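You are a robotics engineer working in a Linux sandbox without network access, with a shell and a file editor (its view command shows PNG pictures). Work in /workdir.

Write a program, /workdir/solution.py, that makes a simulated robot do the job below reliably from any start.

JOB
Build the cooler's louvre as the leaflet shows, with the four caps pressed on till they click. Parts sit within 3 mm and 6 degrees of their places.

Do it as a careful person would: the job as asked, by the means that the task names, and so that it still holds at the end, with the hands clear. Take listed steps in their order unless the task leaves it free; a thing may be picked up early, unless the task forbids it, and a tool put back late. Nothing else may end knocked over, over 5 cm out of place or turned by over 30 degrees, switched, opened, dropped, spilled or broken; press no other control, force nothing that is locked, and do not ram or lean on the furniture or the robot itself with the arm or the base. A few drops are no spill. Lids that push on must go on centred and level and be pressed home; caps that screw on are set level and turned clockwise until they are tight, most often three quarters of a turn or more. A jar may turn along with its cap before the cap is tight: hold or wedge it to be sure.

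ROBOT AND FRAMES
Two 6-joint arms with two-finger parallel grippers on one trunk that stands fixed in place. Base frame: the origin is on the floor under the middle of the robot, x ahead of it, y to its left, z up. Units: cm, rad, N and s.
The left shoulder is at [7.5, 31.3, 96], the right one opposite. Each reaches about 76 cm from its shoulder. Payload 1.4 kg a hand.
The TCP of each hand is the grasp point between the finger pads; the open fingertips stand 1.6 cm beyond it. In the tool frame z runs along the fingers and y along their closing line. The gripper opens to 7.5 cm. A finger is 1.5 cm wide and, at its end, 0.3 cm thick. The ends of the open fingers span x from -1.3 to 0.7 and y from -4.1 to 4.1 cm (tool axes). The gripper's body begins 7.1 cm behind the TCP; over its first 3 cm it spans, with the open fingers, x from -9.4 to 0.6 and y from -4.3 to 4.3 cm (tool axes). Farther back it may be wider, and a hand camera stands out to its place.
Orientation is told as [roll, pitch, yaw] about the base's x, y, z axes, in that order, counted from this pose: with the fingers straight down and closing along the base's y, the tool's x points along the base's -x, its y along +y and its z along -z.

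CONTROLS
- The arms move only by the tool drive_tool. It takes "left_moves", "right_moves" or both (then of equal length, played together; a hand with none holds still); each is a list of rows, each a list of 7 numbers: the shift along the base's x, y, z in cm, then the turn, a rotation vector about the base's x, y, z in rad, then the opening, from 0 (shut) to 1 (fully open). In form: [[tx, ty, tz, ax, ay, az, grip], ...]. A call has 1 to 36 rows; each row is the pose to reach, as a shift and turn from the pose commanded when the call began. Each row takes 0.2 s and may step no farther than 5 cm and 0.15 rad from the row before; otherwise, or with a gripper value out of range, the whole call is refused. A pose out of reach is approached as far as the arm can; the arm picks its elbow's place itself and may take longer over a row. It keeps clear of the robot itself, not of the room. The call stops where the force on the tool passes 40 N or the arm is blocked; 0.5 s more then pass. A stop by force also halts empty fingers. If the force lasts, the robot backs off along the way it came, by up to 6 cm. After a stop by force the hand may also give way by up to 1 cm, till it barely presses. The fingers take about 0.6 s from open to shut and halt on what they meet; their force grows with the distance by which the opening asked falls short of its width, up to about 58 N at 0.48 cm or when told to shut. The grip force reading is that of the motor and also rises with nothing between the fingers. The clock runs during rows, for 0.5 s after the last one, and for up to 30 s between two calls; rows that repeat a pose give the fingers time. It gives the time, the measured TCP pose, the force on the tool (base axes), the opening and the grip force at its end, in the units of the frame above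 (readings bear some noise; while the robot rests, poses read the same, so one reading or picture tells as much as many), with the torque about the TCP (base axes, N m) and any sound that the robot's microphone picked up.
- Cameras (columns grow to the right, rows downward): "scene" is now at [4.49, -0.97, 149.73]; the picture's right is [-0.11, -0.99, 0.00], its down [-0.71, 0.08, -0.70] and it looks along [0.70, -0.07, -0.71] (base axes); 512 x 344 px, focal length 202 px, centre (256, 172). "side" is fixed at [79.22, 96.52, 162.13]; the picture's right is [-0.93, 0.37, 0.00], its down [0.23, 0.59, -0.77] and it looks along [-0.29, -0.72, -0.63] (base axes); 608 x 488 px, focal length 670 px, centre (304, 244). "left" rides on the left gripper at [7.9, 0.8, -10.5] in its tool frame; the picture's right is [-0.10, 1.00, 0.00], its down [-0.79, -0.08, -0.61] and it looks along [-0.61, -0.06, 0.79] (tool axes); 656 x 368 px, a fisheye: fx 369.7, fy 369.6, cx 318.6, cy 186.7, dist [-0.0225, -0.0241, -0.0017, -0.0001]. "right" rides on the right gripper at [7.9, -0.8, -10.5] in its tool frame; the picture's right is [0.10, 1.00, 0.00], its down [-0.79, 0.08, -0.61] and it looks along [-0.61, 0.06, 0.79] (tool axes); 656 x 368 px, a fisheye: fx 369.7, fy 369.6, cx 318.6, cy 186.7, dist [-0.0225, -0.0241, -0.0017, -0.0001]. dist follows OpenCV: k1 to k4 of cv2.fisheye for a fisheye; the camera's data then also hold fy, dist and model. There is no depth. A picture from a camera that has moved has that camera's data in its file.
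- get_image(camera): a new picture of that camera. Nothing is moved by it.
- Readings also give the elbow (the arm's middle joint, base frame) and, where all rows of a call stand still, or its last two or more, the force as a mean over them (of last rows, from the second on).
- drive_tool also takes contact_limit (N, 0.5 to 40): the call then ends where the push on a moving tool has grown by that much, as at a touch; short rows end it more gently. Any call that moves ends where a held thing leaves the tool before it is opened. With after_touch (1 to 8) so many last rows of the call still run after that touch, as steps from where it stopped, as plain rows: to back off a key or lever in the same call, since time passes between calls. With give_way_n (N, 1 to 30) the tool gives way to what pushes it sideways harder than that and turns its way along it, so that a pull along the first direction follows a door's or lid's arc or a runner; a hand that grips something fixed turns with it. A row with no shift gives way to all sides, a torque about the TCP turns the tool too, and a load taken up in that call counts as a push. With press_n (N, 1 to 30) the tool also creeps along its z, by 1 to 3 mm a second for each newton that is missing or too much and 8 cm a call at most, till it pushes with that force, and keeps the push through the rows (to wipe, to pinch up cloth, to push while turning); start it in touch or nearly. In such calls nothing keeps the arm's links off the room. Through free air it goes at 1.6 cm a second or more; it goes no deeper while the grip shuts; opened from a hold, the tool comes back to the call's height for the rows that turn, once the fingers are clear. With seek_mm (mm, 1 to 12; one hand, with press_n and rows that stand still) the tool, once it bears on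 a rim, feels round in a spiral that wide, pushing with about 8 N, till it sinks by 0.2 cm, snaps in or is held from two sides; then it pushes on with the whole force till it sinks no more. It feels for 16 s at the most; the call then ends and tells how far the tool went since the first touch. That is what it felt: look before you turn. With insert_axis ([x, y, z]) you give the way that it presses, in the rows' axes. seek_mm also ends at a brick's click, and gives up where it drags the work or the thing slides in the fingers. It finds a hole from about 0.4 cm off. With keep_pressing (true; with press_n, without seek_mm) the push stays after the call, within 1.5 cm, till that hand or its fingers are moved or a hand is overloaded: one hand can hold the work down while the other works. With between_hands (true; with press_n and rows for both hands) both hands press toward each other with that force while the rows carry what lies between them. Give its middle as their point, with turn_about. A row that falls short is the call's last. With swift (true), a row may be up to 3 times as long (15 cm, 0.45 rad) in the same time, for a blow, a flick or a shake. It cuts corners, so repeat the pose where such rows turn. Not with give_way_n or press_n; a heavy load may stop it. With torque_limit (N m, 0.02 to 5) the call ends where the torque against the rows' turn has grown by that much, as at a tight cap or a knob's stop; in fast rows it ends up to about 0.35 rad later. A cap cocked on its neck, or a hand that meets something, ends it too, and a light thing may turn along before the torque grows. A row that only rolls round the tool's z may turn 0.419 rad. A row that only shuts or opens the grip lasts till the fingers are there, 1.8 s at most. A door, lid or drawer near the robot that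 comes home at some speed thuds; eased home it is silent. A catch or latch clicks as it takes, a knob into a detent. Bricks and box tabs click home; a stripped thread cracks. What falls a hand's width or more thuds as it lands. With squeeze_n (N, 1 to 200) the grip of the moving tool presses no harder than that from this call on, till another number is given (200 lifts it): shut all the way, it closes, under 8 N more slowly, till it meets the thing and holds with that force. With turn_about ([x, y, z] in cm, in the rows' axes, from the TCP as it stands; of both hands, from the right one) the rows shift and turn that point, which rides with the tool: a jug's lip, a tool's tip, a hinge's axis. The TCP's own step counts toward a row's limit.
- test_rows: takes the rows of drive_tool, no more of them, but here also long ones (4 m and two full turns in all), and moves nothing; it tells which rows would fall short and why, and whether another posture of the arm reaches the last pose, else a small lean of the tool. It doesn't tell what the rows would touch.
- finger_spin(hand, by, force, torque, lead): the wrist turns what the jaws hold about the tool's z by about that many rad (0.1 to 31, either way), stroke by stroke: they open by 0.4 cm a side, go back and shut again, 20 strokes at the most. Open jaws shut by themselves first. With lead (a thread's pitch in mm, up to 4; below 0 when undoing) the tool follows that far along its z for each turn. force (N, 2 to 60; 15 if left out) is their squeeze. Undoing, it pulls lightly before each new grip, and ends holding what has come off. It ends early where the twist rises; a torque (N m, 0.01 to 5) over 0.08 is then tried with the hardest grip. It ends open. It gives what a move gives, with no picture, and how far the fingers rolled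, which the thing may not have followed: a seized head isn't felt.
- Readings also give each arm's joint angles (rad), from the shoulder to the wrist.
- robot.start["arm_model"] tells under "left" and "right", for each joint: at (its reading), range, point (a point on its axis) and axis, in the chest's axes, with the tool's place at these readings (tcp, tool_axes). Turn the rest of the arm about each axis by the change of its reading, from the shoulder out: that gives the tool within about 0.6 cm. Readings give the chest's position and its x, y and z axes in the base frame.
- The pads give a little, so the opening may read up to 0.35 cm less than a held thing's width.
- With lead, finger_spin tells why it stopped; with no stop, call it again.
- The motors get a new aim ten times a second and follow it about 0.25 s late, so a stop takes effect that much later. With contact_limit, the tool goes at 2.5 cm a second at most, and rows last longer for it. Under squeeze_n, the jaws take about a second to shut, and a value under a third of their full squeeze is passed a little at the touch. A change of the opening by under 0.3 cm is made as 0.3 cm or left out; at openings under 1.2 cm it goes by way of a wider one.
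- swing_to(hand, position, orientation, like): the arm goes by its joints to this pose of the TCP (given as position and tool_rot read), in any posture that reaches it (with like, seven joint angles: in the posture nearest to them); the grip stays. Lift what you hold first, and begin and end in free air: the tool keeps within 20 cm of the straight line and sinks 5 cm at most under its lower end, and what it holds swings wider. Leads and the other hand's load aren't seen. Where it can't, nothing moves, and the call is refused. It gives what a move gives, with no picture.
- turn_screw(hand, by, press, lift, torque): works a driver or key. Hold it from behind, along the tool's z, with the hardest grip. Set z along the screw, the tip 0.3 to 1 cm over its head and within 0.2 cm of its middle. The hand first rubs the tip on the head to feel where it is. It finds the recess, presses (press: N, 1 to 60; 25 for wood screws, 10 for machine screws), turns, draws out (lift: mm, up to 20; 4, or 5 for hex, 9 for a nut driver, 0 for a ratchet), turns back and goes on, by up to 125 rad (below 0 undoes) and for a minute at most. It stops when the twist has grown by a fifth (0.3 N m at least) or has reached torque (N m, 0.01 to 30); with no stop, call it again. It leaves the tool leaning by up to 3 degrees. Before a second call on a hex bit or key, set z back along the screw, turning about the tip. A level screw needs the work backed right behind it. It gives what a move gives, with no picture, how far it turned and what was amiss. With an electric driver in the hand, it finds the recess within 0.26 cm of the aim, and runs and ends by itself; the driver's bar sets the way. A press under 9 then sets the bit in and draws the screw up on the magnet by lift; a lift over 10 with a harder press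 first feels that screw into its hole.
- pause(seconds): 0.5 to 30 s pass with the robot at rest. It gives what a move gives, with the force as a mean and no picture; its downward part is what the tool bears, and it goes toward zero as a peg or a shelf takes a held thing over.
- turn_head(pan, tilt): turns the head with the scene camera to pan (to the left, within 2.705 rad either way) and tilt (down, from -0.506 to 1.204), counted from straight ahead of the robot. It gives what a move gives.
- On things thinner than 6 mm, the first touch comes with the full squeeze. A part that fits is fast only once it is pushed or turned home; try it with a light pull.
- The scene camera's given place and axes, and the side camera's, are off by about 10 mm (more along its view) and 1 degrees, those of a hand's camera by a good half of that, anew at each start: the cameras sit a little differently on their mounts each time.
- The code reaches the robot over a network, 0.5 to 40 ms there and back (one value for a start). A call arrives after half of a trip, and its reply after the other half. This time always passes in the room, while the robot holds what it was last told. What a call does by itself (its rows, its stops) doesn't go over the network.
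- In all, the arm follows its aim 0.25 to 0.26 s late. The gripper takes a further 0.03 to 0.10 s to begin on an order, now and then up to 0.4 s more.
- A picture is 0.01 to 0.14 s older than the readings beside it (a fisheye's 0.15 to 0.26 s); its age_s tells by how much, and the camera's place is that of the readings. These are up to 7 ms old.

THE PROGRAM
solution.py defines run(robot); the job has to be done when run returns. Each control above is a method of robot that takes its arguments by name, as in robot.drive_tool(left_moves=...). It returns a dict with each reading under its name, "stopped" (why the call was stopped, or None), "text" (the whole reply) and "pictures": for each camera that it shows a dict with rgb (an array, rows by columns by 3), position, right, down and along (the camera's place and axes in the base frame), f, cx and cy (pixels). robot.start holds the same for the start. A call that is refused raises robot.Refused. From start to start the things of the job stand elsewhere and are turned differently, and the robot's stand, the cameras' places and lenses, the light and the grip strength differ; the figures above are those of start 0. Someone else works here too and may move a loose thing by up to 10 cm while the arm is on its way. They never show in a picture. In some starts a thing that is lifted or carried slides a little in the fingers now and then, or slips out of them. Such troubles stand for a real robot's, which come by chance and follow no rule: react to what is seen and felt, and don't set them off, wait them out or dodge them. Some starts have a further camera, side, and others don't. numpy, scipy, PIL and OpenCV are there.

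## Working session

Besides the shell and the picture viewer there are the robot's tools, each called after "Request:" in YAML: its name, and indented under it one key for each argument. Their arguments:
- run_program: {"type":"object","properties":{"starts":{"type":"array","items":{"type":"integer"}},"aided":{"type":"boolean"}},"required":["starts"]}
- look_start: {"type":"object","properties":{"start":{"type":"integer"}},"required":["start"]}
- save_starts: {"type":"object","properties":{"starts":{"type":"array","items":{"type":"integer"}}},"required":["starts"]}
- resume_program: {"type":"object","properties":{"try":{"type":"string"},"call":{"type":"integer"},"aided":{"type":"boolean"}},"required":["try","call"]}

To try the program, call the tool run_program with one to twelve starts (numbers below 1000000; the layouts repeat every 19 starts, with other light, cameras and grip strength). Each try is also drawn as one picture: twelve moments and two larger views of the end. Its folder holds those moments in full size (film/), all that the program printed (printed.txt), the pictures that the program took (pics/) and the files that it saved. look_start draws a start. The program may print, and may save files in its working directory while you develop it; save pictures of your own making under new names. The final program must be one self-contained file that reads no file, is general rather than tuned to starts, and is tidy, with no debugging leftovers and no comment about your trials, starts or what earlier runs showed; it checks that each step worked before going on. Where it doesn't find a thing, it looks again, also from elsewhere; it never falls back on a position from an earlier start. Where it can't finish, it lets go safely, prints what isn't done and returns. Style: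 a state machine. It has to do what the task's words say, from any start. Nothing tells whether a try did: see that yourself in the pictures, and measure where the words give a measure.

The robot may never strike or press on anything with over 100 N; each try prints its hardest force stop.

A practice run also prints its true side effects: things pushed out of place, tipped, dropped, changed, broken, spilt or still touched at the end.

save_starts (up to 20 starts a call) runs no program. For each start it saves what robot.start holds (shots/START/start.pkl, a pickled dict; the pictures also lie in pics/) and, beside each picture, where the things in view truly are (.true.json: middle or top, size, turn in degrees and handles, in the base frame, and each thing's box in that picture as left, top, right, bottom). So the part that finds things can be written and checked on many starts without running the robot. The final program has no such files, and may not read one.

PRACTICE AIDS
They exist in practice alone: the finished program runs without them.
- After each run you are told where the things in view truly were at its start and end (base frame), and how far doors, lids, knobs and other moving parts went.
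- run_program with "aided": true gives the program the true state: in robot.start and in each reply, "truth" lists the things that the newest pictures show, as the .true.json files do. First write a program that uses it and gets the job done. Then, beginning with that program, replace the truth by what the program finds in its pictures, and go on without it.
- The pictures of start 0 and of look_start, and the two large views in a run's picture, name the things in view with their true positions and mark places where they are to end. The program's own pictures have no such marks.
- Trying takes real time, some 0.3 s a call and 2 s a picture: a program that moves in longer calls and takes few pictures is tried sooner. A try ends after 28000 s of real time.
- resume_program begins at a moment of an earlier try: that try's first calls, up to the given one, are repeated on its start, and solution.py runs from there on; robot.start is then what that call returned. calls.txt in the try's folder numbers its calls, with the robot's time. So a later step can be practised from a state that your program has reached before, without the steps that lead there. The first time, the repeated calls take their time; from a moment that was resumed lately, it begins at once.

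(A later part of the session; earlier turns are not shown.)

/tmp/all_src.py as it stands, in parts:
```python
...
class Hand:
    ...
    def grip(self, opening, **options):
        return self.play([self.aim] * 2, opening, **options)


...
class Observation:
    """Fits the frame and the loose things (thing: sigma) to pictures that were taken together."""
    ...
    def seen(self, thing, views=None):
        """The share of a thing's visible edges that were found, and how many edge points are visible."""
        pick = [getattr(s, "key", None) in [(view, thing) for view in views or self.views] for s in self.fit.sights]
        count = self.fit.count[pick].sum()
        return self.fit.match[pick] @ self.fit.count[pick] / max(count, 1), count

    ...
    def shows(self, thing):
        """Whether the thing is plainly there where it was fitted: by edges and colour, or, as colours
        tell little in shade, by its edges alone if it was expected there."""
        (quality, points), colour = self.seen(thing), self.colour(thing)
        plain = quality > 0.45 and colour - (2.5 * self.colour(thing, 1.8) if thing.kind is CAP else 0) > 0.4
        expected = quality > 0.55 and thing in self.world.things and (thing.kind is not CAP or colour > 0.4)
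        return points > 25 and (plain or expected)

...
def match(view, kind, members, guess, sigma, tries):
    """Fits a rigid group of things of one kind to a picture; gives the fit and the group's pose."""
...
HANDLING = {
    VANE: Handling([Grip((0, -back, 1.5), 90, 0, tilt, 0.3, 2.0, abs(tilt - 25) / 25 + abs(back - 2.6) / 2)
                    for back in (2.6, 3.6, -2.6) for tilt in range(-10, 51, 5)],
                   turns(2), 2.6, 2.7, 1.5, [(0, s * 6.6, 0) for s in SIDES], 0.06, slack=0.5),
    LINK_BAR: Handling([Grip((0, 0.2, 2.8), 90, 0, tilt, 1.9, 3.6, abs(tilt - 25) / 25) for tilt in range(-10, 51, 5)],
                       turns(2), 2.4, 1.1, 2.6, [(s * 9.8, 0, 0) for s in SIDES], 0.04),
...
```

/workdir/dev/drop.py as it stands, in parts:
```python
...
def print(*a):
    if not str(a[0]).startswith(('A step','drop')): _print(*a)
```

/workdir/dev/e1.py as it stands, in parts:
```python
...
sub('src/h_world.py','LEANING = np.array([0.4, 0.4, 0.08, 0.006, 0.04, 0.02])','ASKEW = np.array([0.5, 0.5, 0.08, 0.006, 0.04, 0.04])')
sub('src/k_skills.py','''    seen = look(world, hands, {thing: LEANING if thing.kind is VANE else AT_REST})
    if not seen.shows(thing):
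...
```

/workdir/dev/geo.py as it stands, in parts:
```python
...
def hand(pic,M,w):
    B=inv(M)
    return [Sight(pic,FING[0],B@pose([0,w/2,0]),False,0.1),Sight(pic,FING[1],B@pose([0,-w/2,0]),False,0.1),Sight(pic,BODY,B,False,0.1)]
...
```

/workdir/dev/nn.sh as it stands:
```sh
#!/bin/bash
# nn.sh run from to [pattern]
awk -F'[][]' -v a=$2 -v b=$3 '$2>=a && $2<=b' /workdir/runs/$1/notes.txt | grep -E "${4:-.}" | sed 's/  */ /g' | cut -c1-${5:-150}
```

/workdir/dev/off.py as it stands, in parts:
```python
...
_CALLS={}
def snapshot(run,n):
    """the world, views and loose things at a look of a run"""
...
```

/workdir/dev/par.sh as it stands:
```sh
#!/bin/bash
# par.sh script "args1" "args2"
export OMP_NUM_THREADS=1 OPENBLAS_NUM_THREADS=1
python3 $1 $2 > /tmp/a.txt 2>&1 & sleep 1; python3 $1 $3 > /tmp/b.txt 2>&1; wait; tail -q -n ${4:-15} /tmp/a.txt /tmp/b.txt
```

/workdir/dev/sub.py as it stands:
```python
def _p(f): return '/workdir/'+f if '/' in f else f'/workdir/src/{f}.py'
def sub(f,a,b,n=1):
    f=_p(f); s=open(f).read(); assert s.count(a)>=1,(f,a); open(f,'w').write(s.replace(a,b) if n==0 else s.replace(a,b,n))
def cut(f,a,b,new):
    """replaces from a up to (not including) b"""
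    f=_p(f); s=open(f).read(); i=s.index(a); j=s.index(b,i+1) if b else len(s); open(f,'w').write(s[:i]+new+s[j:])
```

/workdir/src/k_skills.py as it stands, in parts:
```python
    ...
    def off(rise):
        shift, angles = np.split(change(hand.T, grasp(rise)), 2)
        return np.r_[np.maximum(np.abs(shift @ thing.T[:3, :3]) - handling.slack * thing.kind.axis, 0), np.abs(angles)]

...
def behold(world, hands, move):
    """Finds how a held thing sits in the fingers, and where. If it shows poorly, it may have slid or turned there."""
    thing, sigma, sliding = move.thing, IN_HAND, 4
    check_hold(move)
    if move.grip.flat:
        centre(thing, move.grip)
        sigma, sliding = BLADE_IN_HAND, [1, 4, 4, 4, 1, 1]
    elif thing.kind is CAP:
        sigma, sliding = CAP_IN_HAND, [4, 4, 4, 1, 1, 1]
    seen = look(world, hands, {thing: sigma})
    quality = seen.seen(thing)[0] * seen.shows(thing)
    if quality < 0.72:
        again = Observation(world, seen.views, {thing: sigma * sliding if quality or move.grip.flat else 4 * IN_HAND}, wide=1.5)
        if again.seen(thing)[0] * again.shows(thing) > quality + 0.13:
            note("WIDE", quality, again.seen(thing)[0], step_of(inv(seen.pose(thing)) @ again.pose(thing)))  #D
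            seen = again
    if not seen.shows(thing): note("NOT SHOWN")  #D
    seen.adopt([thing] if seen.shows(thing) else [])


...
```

Request:
run_program:
  starts: [9,11,12,13,14,15]

```text
start 9: the program ran to its end; ended at 1400 s after 539 calls; force stops 0; side effects: none; picture: runs/046_start9/film.png
truly, at the start (base frame, cm): vane middle [51.7, 50.6, 75.8], turned -89.0 degrees; vane middle [51.7, 47.8, 75.8], turned -89.0 degrees; vane middle [51.7, 45.0, 75.8], turned -89.0 degrees; vane middle [51.8, 42.2, 75.8], turned -89.0 degrees; vane middle [51.8, 39.4, 75.8], turned -89.0 degrees; vane middle [51.9, 36.6, 75.8], turned -89.0 degrees; vane middle [51.9, 33.8, 75.8], turned -89.0 degrees; vane middle [51.9, 31.0, 75.8], turned -89.0 degrees; link bar middle [40.3, -22.4, 75.6], turned -76.0 degrees; keeper strip middle [50.9, -27.3, 75.2], turned -86.0 degrees; keeper strip middle [56.3, -26.9, 75.2], turned -86.0 degrees; press cap middle [42.0, 6.9, 74.3], turned 93.0 degrees; press cap middle [66.0, -38.3, 74.3], turned -68.0 degrees; press cap middle [65.5, -23.7, 74.3], turned -140.0 degrees; press cap middle [40.2, -37.7, 74.3], turned -91.0 degrees; strip rest middle [53.6, -27.1, 74.1], turned -86.0 degrees
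truly, at the end (base frame, cm): vane middle [51.9, 31.0, 75.8], turned -89.0 degrees; link bar middle [40.3, -22.4, 75.6], turned -76.0 degrees; keeper strip middle [50.9, -27.3, 75.2], turned -86.0 degrees; keeper strip middle [56.3, -26.9, 75.2], turned -86.0 degrees; press cap middle [46.3, 18.5, 79.9], turned 96.0 degrees; press cap middle [60.3, -6.5, 79.9], turned -137.0 degrees; press cap middle [45.3, -5.9, 79.9], turned -53.0 degrees; strip rest middle [53.6, -27.1, 74.1], turned -86.0 degrees
The louvre is built.

start 11: the program ran to its end; ended at 1105 s after 435 calls; force stops 0; side effects: none; picture: runs/046_start11/film.png
truly, at the start (base frame, cm): vane middle [50.5, 43.1, 76.0], turned -84.0 degrees; vane middle [50.8, 40.3, 76.0], turned -84.0 degrees; vane middle [51.1, 37.6, 76.0], turned -84.0 degrees; vane middle [51.4, 34.8, 76.0], turned -84.0 degrees; vane middle [51.7, 32.0, 76.0], turned -84.0 degrees; vane middle [52.0, 29.2, 76.0], turned -84.0 degrees; vane middle [52.3, 26.4, 76.0], turned -84.0 degrees; vane middle [52.6, 23.6, 76.0], turned -84.0 degrees; link bar middle [46.2, -25.8, 75.8], turned 99.0 degrees; keeper strip middle [56.2, -34.1, 75.4], turned -85.0 degrees; keeper strip middle [61.6, -33.6, 75.4], turned -85.0 degrees; press cap middle [42.7, 3.4, 74.5], turned 2.0 degrees; press cap middle [62.5, -15.7, 74.5], turned -48.0 degrees; press cap middle [69.8, -31.1, 74.5], turned -112.0 degrees; vane stand middle [51.5, 33.4, 74.4], turned -84.0 degrees; strip rest middle [58.9, -33.9, 74.3], turned -85.0 degrees
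truly, at the end (base frame, cm): vane middle [50.5, 43.1, 76.0], turned -84.0 degrees; vane middle [50.8, 40.3, 76.0], turned -84.0 degrees; vane middle [51.1, 37.6, 76.0], turned -84.0 degrees; vane middle [51.4, 34.8, 76.0], turned -84.0 degrees; vane middle [51.7, 32.0, 76.0], turned -84.0 degrees; vane middle [52.0, 29.2, 76.0], turned -84.0 degrees; vane middle [52.3, 26.4, 76.0], turned -84.0 degrees; vane middle [52.6, 23.6, 76.0], turned -84.0 degrees; link bar middle [46.2, -25.8, 75.8], turned 99.0 degrees; keeper strip middle [56.2, -34.1, 75.4], turned -85.0 degrees; keeper strip middle [61.6, -33.6, 75.4], turned -85.0 degrees; press cap middle [47.3, 13.1, 80.1], turned 42.0 degrees; press cap middle [64.7, -9.6, 80.1], turned -33.0 degrees; press cap middle [49.8, -11.1, 80.1], turned -99.0 degrees; press cap middle [72.4, -5.1, 74.5], turned -78.0 degrees; vane stand middle [51.5, 33.4, 74.4], turned -84.0 degrees
The louvre is built.

start 12: the program ran to its end; ended at 1013 s after 400 calls; force stops 0; side effects: none; picture: runs/046_start12/film.png
truly, at the start (base frame, cm): vane middle [55.5, 42.6, 76.7], turned -93.0 degrees; vane middle [55.4, 39.8, 76.7], turned -93.0 degrees; vane middle [55.2, 37.0, 76.7], turned -93.0 degrees; vane middle [55.1, 34.2, 76.7], turned -93.0 degrees; vane middle [54.9, 31.4, 76.7], turned -93.0 degrees; vane middle [54.8, 28.6, 76.7], turned -93.0 degrees; vane middle [54.6, 25.8, 76.7], turned -93.0 degrees; vane middle [54.5, 23.0, 76.7], turned -93.0 degrees; link bar middle [40.3, -37.8, 76.5], turned -94.0 degrees; keeper strip middle [46.8, -37.3, 76.1], turned -105.0 degrees; keeper strip middle [52.1, -38.7, 76.1], turned -105.0 degrees; press cap middle [68.5, -19.9, 75.2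], turned -128.0 degrees; press cap middle [47.9, -20.3, 75.2], turned 39.0 degrees; press cap middle [60.3, -51.7, 75.2], turned 154.0 degrees; strip rest middle [49.5, -38.0, 75.0], turned -105.0 degrees; vane stand middle [55.0, 32.8, 75.2], turned -93.0 degrees
truly, at the end (base frame, cm): vane middle [55.5, 42.6, 76.7], turned -93.0 degrees; vane middle [55.4, 39.8, 76.7], turned -93.0 degrees; vane middle [55.2, 37.0, 76.7], turned -93.0 degrees; vane middle [55.1, 34.2, 76.7], turned -93.0 degrees; vane middle [54.9, 31.4, 76.7], turned -93.0 degrees; vane middle [54.8, 28.6, 76.7], turned -93.0 degrees; vane middle [54.6, 25.8, 76.7], turned -93.0 degrees; vane middle [54.5, 23.0, 76.7], turned -93.0 degrees; link bar middle [40.3, -37.8, 76.5], turned -94.0 degrees; keeper strip middle [46.8, -37.3, 76.1], turned -105.0 degrees; keeper strip middle [52.1, -38.7, 76.1], turned -105.0 degrees; press cap middle [45.9, -13.4, 80.8], turned -14.0 degrees; press cap middle [47.6, 10.9, 80.8], turned 98.0 degrees; press cap middle [65.3, -15.0, 75.2], turned -144.0 degrees; press cap middle [60.8, -14.5, 80.8], turned -179.0 degrees; strip rest middle [49.5, -38.0, 75.0], turned -105.0 degrees
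The louvre is built.

start 13: the program ran to its end; ended at 1534 s after 641 calls; force stops 0; side effects: none; picture: runs/046_start13/film.png
truly, at the start (base frame, cm): vane middle [55.4, 45.0, 76.3], turned -85.0 degrees; vane middle [55.6, 42.2, 76.3], turned -85.0 degrees; vane middle [55.9, 39.5, 76.3], turned -85.0 degrees; vane middle [56.2, 36.7, 76.3], turned -85.0 degrees; vane middle [56.4, 33.9, 76.3], turned -85.0 degrees; vane middle [56.7, 31.1, 76.3], turned -85.0 degrees; vane middle [57.0, 28.3, 76.3], turned -85.0 degrees; vane middle [57.2, 25.5, 76.3], turned -85.0 degrees; link bar middle [43.2, -38.6, 76.1], turned -78.0 degrees; keeper strip middle [52.2, -27.0, 75.7], turned -93.0 degrees; keeper strip middle [57.5, -27.3, 75.7], turned -93.0 degrees; press cap middle [38.6, -0.1, 74.8], turned -5.0 degrees; press cap middle [38.9, -8.3, 74.8], turned 101.0 degrees; press cap middle [60.9, -42.6, 74.8], turned -101.0 degrees; strip rest middle [54.8, -27.1, 74.6], turned -93.0 degrees
truly, at the end (base frame, cm): vane middle [55.4, 45.0, 76.3], turned -85.0 degrees; vane middle [55.6, 42.2, 76.3], turned -85.0 degrees; vane middle [55.9, 39.5, 76.3], turned -85.0 degrees; vane middle [56.2, 36.7, 76.3], turned -85.0 degrees; vane middle [56.4, 33.9, 76.3], turned -85.0 degrees; vane middle [56.7, 31.1, 76.3], turned -85.0 degrees; vane middle [57.0, 28.3, 76.3], turned -85.0 degrees; vane middle [57.2, 25.5, 76.3], turned -85.0 degrees; link bar middle [43.2, -38.6, 76.1], turned -78.0 degrees; keeper strip middle [52.2, -27.0, 75.7], turned -93.0 degrees; keeper strip middle [57.5, -27.3, 75.7], turned -93.0 degrees; press cap middle [47.1, 16.8, 80.4], turned 38.0 degrees; press cap middle [71.2, 3.5, 74.8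], turned 32.0 degrees; press cap middle [48.0, -7.6, 80.4], turned -39.0 degrees; press cap middle [63.0, -7.1, 80.4], turned 4.0 degrees; vane stand middle [56.3, 35.3, 74.7], turned -85.0 degrees
The louvre is built.

start 14: the program ran to its end; ended at 866 s after 315 calls; force stops 0; side effects: none; picture: runs/046_start14/film.png
truly, at the start (base frame, cm): vane middle [43.4, 44.7, 75.9], turned -76.0 degrees; vane middle [44.1, 42.0, 75.9], turned -76.0 degrees; vane middle [44.8, 39.3, 75.9], turned -76.0 degrees; vane middle [45.4, 36.6, 75.9], turned -76.0 degrees; vane middle [46.1, 33.8, 75.9], turned -76.0 degrees; vane middle [46.8, 31.1, 75.9], turned -76.0 degrees; vane middle [47.4, 28.4, 75.9], turned -76.0 degrees; vane middle [48.1, 25.7, 75.9], turned -76.0 degrees; link bar middle [38.4, 9.3, 75.7], turned -76.0 degrees; keeper strip middle [51.2, -29.2, 75.3], turned -89.0 degrees; keeper strip middle [56.6, -29.1, 75.3], turned -89.0 degrees; press cap middle [62.3, -18.7, 74.4], turned 15.0 degrees; press cap middle [39.7, -11.4, 74.4], turned -5.0 degrees; press cap middle [45.1, -34.1, 74.4], turned 157.0 degrees; press cap middle [71.2, -43.0, 74.4], turned -34.0 degrees; vane stand middle [45.8, 35.2, 74.3], turned -76.0 degrees
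truly, at the end (base frame, cm): vane middle [43.4, 44.7, 75.9], turned -76.0 degrees; vane middle [44.1, 42.0, 75.9], turned -76.0 degrees; vane middle [44.8, 39.3, 75.9], turned -76.0 degrees; vane middle [45.4, 36.6, 75.9], turned -76.0 degrees; vane middle [46.1, 33.8, 75.9], turned -76.0 degrees; vane middle [46.8, 31.1, 75.9], turned -76.0 degrees; vane middle [47.4, 28.4, 75.9], turned -76.0 degrees; vane middle [48.1, 25.7, 75.9], turned -76.0 degrees; link bar middle [38.4, 9.3, 75.7], turned -76.0 degrees; keeper strip middle [51.2, -29.2, 75.3], turned -89.0 degrees; keeper strip middle [56.6, -29.1, 75.3], turned -89.0 degrees; press cap middle [45.5, 15.0, 80.0], turned 50.0 degrees; press cap middle [37.6, 6.3, 74.3], turned 89.0 degrees; press cap middle [60.1, -9.7, 80.0], turned 168.0 degrees; press cap middle [45.1, -9.4, 80.0], turned -20.0 degrees; strip rest middle [53.9, -29.2, 74.2], turned -89.0 degrees
The louvre is built.

start 15: the program ran to its end; ended at 984 s after 401 calls; force stops 0; side effects: none; picture: runs/046_start15/film.png
truly, at the start (base frame, cm): vane middle [53.5, 38.6, 77.2], turned -82.0 degrees; vane middle [53.9, 35.9, 77.2], turned -82.0 degrees; vane middle [54.3, 33.1, 77.2], turned -82.0 degrees; vane middle [54.7, 30.3, 77.2], turned -82.0 degrees; vane middle [55.1, 27.6, 77.2], turned -82.0 degrees; vane middle [55.5, 24.8, 77.2], turned -82.0 degrees; vane middle [55.9, 22.0, 77.2], turned -82.0 degrees; vane middle [56.3, 19.2, 77.2], turned -82.0 degrees; link bar middle [40.4, -26.7, 77.0], turned 76.0 degrees; keeper strip middle [46.3, -33.3, 76.6], turned -92.0 degrees; keeper strip middle [51.7, -33.5, 76.6], turned -92.0 degrees; press cap middle [69.1, -18.6, 75.7], turned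 96.0 degrees; press cap middle [40.9, -3.8, 75.7], turned 171.0 degrees; press cap middle [61.8, -21.6, 75.7], turned 53.0 degrees; press cap middle [67.4, -34.6, 75.7], turned -93.0 degrees; strip rest middle [49.0, -33.4, 75.5], turned -92.0 degrees
truly, at the end (base frame, cm): vane middle [53.5, 38.6, 77.2], turned -82.0 degrees; vane middle [53.9, 35.9, 77.2], turned -82.0 degrees; vane middle [54.3, 33.1, 77.2], turned -82.0 degrees; vane middle [54.7, 30.3, 77.2], turned -82.0 degrees; vane middle [55.1, 27.6, 77.2], turned -82.0 degrees; vane middle [55.5, 24.8, 77.2], turned -82.0 degrees; vane middle [55.9, 22.0, 77.2], turned -82.0 degrees; vane middle [56.3, 19.2, 77.2], turned -82.0 degrees; link bar middle [40.4, -26.7, 77.0], turned 76.0 degrees; keeper strip middle [46.3, -33.3, 76.6], turned -92.0 degrees; keeper strip middle [51.7, -33.5, 76.6], turned -92.0 degrees; press cap middle [69.1, -18.6, 75.7], turned 96.0 degrees; press cap middle [49.2, 11.0, 81.3], turned -172.0 degrees; press cap middle [63.1, -14.0, 81.3], turned 48.0 degrees; press cap middle [48.1, -13.3, 81.3], turned 63.0 degrees; strip rest middle [49.0, -33.4, 75.5], turned -92.0 degrees
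The louvre is built.
```

```bash
cd /workdir/dev && python3 brief.py 046 | cut -c1-300; for s in 9 11 12 13 14 15; do echo == $s; ./nn.sh 046_start$s 0 9999 "TROUBLE|WIDE|COAX|NOT SHOWN|NO CLICK|route short" 110 | grep -v "slipped out"; done
```

```text
046_start11 L11  cL!29 cR>. cL.15 cR!122 cR>. cL>. cL>. cL>. cR.15 cR!341 cR>. cR.20 | 435
046_start12 L12  cR!29 cR>. cL.25 cR!134 cR>~166. cL>. cR.15 cR!274 cR>. cL>. cR.20 | 400
046_start13 L13  cL!21 cL!33 cR>. cLw^^^^^^^w^.30 cR!300 cR>w^ cR>. cL>!394 cL>. cR.15 cR!475 cR>!508 cR>. cR>. cR.20 | 641
046_start14 L14  cL!29 cR.5 cR!104 cR>. cR.5 cR!229 cR>. cR.20 | 315
046_start15 L15  cL!28 cL>. cL.20S cR!122 cR>.r cR.20 cR!216 cR>.!272 cL>. cR>. cR.20 | 401
046_start9 L9  cL!29 cL>!52 cR>w. cR>~110w!143. cR>~186w. cL.25 cR!249 cR>. cR.15 cR!344 cR>. cL>. cR!447 cR!452 cR>. cR.20 | 539
== 9
[52] TROUBLE the cap does not show under the hand
[75] WIDE 0.00 0.51 [ 0.26 0.64 0.32 0.26 -0.43 0. ]
[110] NOT SHOWN
[113] WIDE 0.00 0.83 [-0.11 0.03 -0.74 -0.02 -0.17 -0. ]
[143] TROUBLE the cap can't be lined up with its place
[186] NOT SHOWN
[189] WIDE 0.00 0.74 [-0.04 0. -0.13 0.01 0.1 0. ]
[447] TROUBLE the cap does not show under the hand
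[452] TROUBLE the cap is not where it was
== 11
== 12
[166] NOT SHOWN
== 13
[21] TROUBLE the cap does not show under the hand
[106] WIDE 0.54 0.73 [-0.41 0.02 0.19 0. -0.02 -0. ]
[140] COAXED 3 [ 0.53 -0.14 0.3 -0.01 -0.03 0. ]
[248] COAXED 6 [-0.2 0. 0.37 -0. -0.02 0. ]
[251] WIDE 0.00 0.67 [-0.08 -0.11 -0.33 -0.01 0.18 -0. ]
[334] WIDE 0.00 0.61 [-0.09 0.17 0.14 0.26 -0.06 0. ]
[394] TROUBLE the cap does not show under the hand
[475] TROUBLE the cap is not where it was
== 14
== 15
[164] route short right 0.33
[272] TROUBLE the cap is not where it was put
```

```bash
cd /workdir/dev && ./nn.sh 046_start13 88 145 "MOVE|shut|look|WIDE|HELD|IN |COAX|examine" 130 | head -30; cat > t77.py <<'E'
import cv2,sys,numpy as np
ims=[]
for n in map(int,sys.argv[2:]):
    im=cv2.imread(f'/workdir/runs/{sys.argv[1]}/look{n:04d}.jpg'); H=736
    ims.append(np.vstack([im[k*H+330:k*H+730,440:940] for k in range(2)]))
cv2.imwrite('/tmp/m.png',np.hstack(ims))
E
ls ../runs/046_start13/look01[0-2]*.jpg | xargs -n1 basename | tr '\n' ' '
```

```text
[90] look l:F0.00/0 L0.00/0 t0.89/80 c0.67 x [-0.13 -0.09 -0.28 0.15 0.16 -0.02]
[92] look l:F0.00/0 L0.00/0 t0.76/99 c0.87 x [ 0.06 -0. 0.14 -0.07 0.01 0.01]
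[94] shut 1.52 27.30 [ 0.07 -0.15 0.42 -0. -0.01 -0. ]
[99] look l:F0.77/700 L0.00/0 t0.49/50 r:F0.84/318 L0.00/0 t0.84/39 c0.77 x [ 0.03 -0.28 -0.15 0.54 0.13 -0.16 0.09 -0.02 -0.01]
[103] look l:F0.76/700 L0.00/0 t0.47/50 r:F0.83/309 L0.00/0 t0.79/36 c0.72 x [-0.02 0.02 -0.02 0.04 0.02 0.02 0.04 -0. -0.02]
[106] look l:F0.75/700 L0.00/0 t0.44/50 r:F0.83/316 L0.00/0 t0.67/38 c0.77 x [ 0.03 0.03 -0.01 0.03 -0.02 -0.05 0.03 0. -0.01]
[106] WIDE 0.54 0.73 [-0.41 0.02 0.19 0. -0.02 -0. ]
[111] look l:F0.73/700 L0.00/0 t0.58/52 r:F0.81/309 L0.00/0 t0.85/17 c0.84 x [-0.04 -0.03 0.02 0.01 -0.02 -0.04 0.01 0.03 0. ]
[122] look l:F0.76/700 L0.00/0 t0.67/54 r:F0.82/305 L0.00/0 t0.80/20 c0.96 x [-0.01 -0. 0.01 0.01 -0.01 -0.02 -0.01 -0.04 -0.01]
[122] HELD UP [ 0.34 -0.06 1.29 -0.01 -0.06 0. ] [ 0.8 -0.7 2.5]
[130] look l:F0.77/700 L0.00/0 t0.65/54 r:F0.80/314 L0.00/0 t0.83/18 c0.89 x [ 0.02 0.01 -0.05 -0.02 0.02 0.02 -0.01 0.01 0. ]
[135] look l:F0.75/700 L0.00/0 t0.55/53 r:F0.80/311 L0.00/0 t0.80/17 c0.97 x [-0. 0. 0.02 0.01 -0.01 -0.01 0.01 -0.01 -0.01]
[140] COAXED 3 [ 0.53 -0.14 0.3 -0.01 -0.03 0. ]
[143] look l:F0.74/700 L0.00/0 t0.55/46 r:F0.76/310 L0.00/0 t0.80/19 c0.96 x [-0.11 -0.01 0.06 0.04 -0.03 0.04 0.01 -0.09 0.02]
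[143] HELD UP [ 0.68 -0.27 0.94 -0.01 -0.04 -0.01] [-0.2 -0.5 -0.8]
look0103.jpg look0106.jpg look0111.jpg look0122.jpg 
```

```bash
cd /workdir/dev && ./nn.sh 046_start13 20 96 "MOVE|shut|examine|LEFT|down" 130; ./nn.sh 046_start13 240 290 "WIDE|HELD|IN |press|LEFT" 110 | cut -c1-110;  python3 t77.py 046_start13 103 111 122
```

```text
[23] MOVE cap left 0.73 lean 0 tilt 25.00 [38.6 -7.99] [46.58 17.2 ] True
[28] down [-0.06 0.06 -0.09 0. 0. -0. ] [ 0. -0.8 0. ]
[29] shut 1.48 27.10 [ 0.04 0.05 -0. 0. -0. -0. ]
[53] MOVE cap right 1.12 lean 0 tilt 20.00 [42.97 -5.13] [ 44. -20.] False
[59] down [-0.05 -0.01 -0.05 0. 0.01 -0. ] [ 0.2 0.3 -0.1]
[60] shut 1.49 27.90 [-0.02 0.02 0.12 0. 0. -0. ]
[76] LEFT cap [ 0.04 -0.06 -0.1 -0.01 0. -0. ]
[76] STATE examine
[78] examine [-0.58 -0.39 0.72] [44.31 38.03] 39.48 216 38.71
[82] examine [ 0.15 -0.68 0.71] [98.33 86.07] 69.07 282 64.01
[85] examine [-0.59 0.38 0.71] [143.15 124.7 ] 87.73 150 80.00
[87] examine [ 0.35 -0.19 0.92] [189.87 178.07] 124.75 150 112.46
[87] MOVE cap left 1.24 lean 0 tilt 40.00 [ 43.85 -20.04] [46.58 17.2 ] True
[93] down [ 0.14 -0.05 0.31 0. -0.01 -0. ] [ 1. -0.7 -0.2]
[94] shut 1.52 27.30 [ 0.07 -0.15 0.42 -0. -0.01 -0. ]
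[251] WIDE 0.00 0.67 [-0.08 -0.11 -0.33 -0.01 0.18 -0. ]
[251] HELD UP [-0.14 0.05 0.15 0. 0.18 0. ] [-1.1 -0.3 1. ]
[279] IN [-0.12 0.18 0.91 -0.01 -0.04 0. ] [ 0.5 -0.4 0.8]
[279] STATE press
[280] press 5 [45.15 17.44 80.97] [ 1.09 -0.59 3.51] None
[281] press 10 [45.05 17.56 80.36] [ 4.53 -1.48 3.33] None
[282] press 15 [44.86 17.55 80.15] [ 3.96 -1.94 6.69] None
[283] press 20 [44.59 17.63 79.89] [ 3.25 -1.52 11.65] None
[284] press 25 [44.56 17.62 79.56] [ 3.02 -1.61 16.35] None
[285] press 30 [44.43 17.74 79.2 ] [ 3.47 -1.14 19.19] snap
[290] LEFT cap [-0.01 0. 0.04 -0. 0. 0. ]
```

View /tmp/m.png

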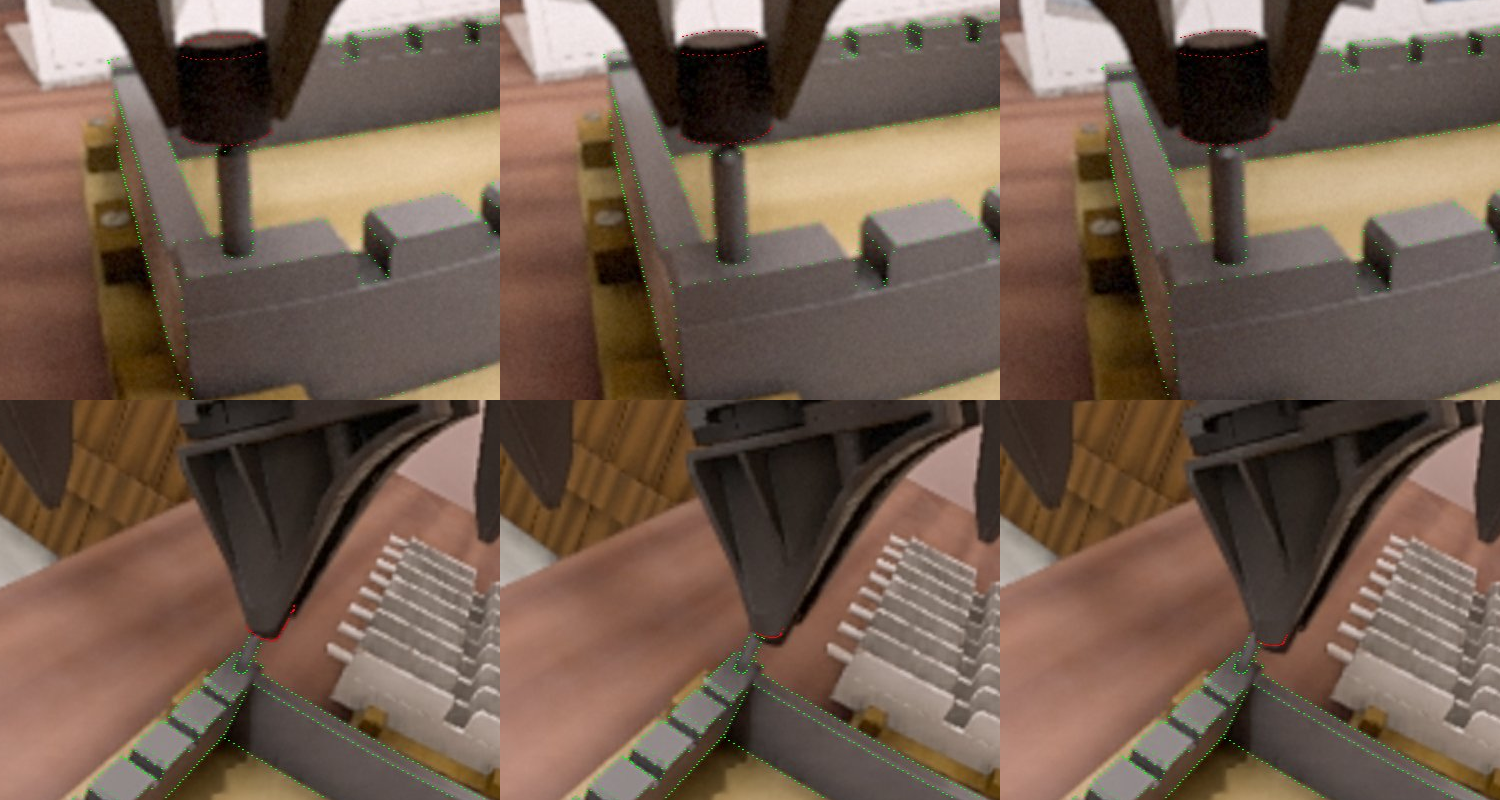

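```bash
cd /workdir/dev && cat > /tmp/e.py <<'E'
from sub import *
sub('k_skills','''        if again.seen(thing)[0] * again.shows(thing) > quality + 0.13:
''','''        in_view = min(again.seen(thing)[1] / max(seen.seen(thing)[1], 1), 1)
        if again.seen(thing)[0] * again.shows(thing) * in_view > quality + 0.13:
''')
E
python3 - < /tmp/e.py; cat > t82.py <<'E'
# how often would the wide refit be adopted in looks that preceded a good insertion?
from dry import *
import glob,re,random,core,off
class M: pass
def one(run,n):
    W,V,loose=snapshot(run,n); t=list(loose)[0]
    if not t.hand or len(loose)>1: return
    m=M(); m.thing=t; m.hand=t.hand; m.grip=copy.copy(HANDLING[t.kind].grips[0]); m.grip.width=t.hand.width
    core.look=lambda w,h,l,wide=1.0: Observation(w,V,l,wide=wide)
    said=[]; core.note=lambda *a: said.append(a)
    core.behold(W,[],m)
    if said: print(run,n,t.kind.name,said,flush=True)
    return 1
R=sorted(d.split('/')[-1] for p in sys.argv[1:] for d in glob.glob(f'/workdir/runs/{p}_start*')); c=0
for run in R:
    ns=[]
    for l in open(f'/workdir/runs/{run}/notes.txt'):
        q=re.findall(r' t(\d\.\d+)/(\d+)',l)
        if ' look ' in l and len(q)==2 and sum(float(a)*int(b) for a,b in q)<0.68*sum(int(b) for a,b in q): ns.append(int(re.match(r'\[(\d+)',l)[1]))
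    for n in ns[:25]: c+=one(run,n) or 0
    off._CALLS.clear()
print(c,'poor looks tested')
E
./par.sh t82.py "031 040" "029 046" 30
```

```text
Still running in the background as job /tmp/bash_jobs.1000/a6a913751f23 (pid 16351).
```

```bash
cat /tmp/a.txt /tmp/b.txt | sed 's/np.float64//g; s/array//; s/\([0-9]\.[0-9][0-9]\)[0-9]*/\1/g; s/  */ /g' | cut -c1-160 | head -50
```

```text
031_start177 289 vane [('WIDE', (0.0), (0.90), ([ 0.04, -0.13, -1.83, -0.01, 0.01 , -0.00]))]
031_start189 588 cap [('WIDE', (0.47), (0.66), ([ 0.08 , 0.01, -0.07, -0.00, 0.00, -0. ]))]
91 poor looks tested
029_start175 202 vane [('WIDE', (0.46), (0.89), ([ 0.04, -0.14, -0.58, -0.09, -0.00, -0.00]))]
046_start12 166 cap [('NOT SHOWN',)]
046_start13 251 cap [('WIDE', (0.0), (0.67), ([-0.07, -0.11, -0.33, -0.01 , 0.17, -0.00]))]
046_start13 334 cap [('WIDE', (0.0), (0.60), ([-0.08, 0.16, 0.14, 0.25, -0.06, 0. ]))]
046_start9 75 cap [('WIDE', (0.0), (0.51), ([ 0.26, 0.63, 0.31, 0.25, -0.42, 0. ]))]
136 poor looks tested
```

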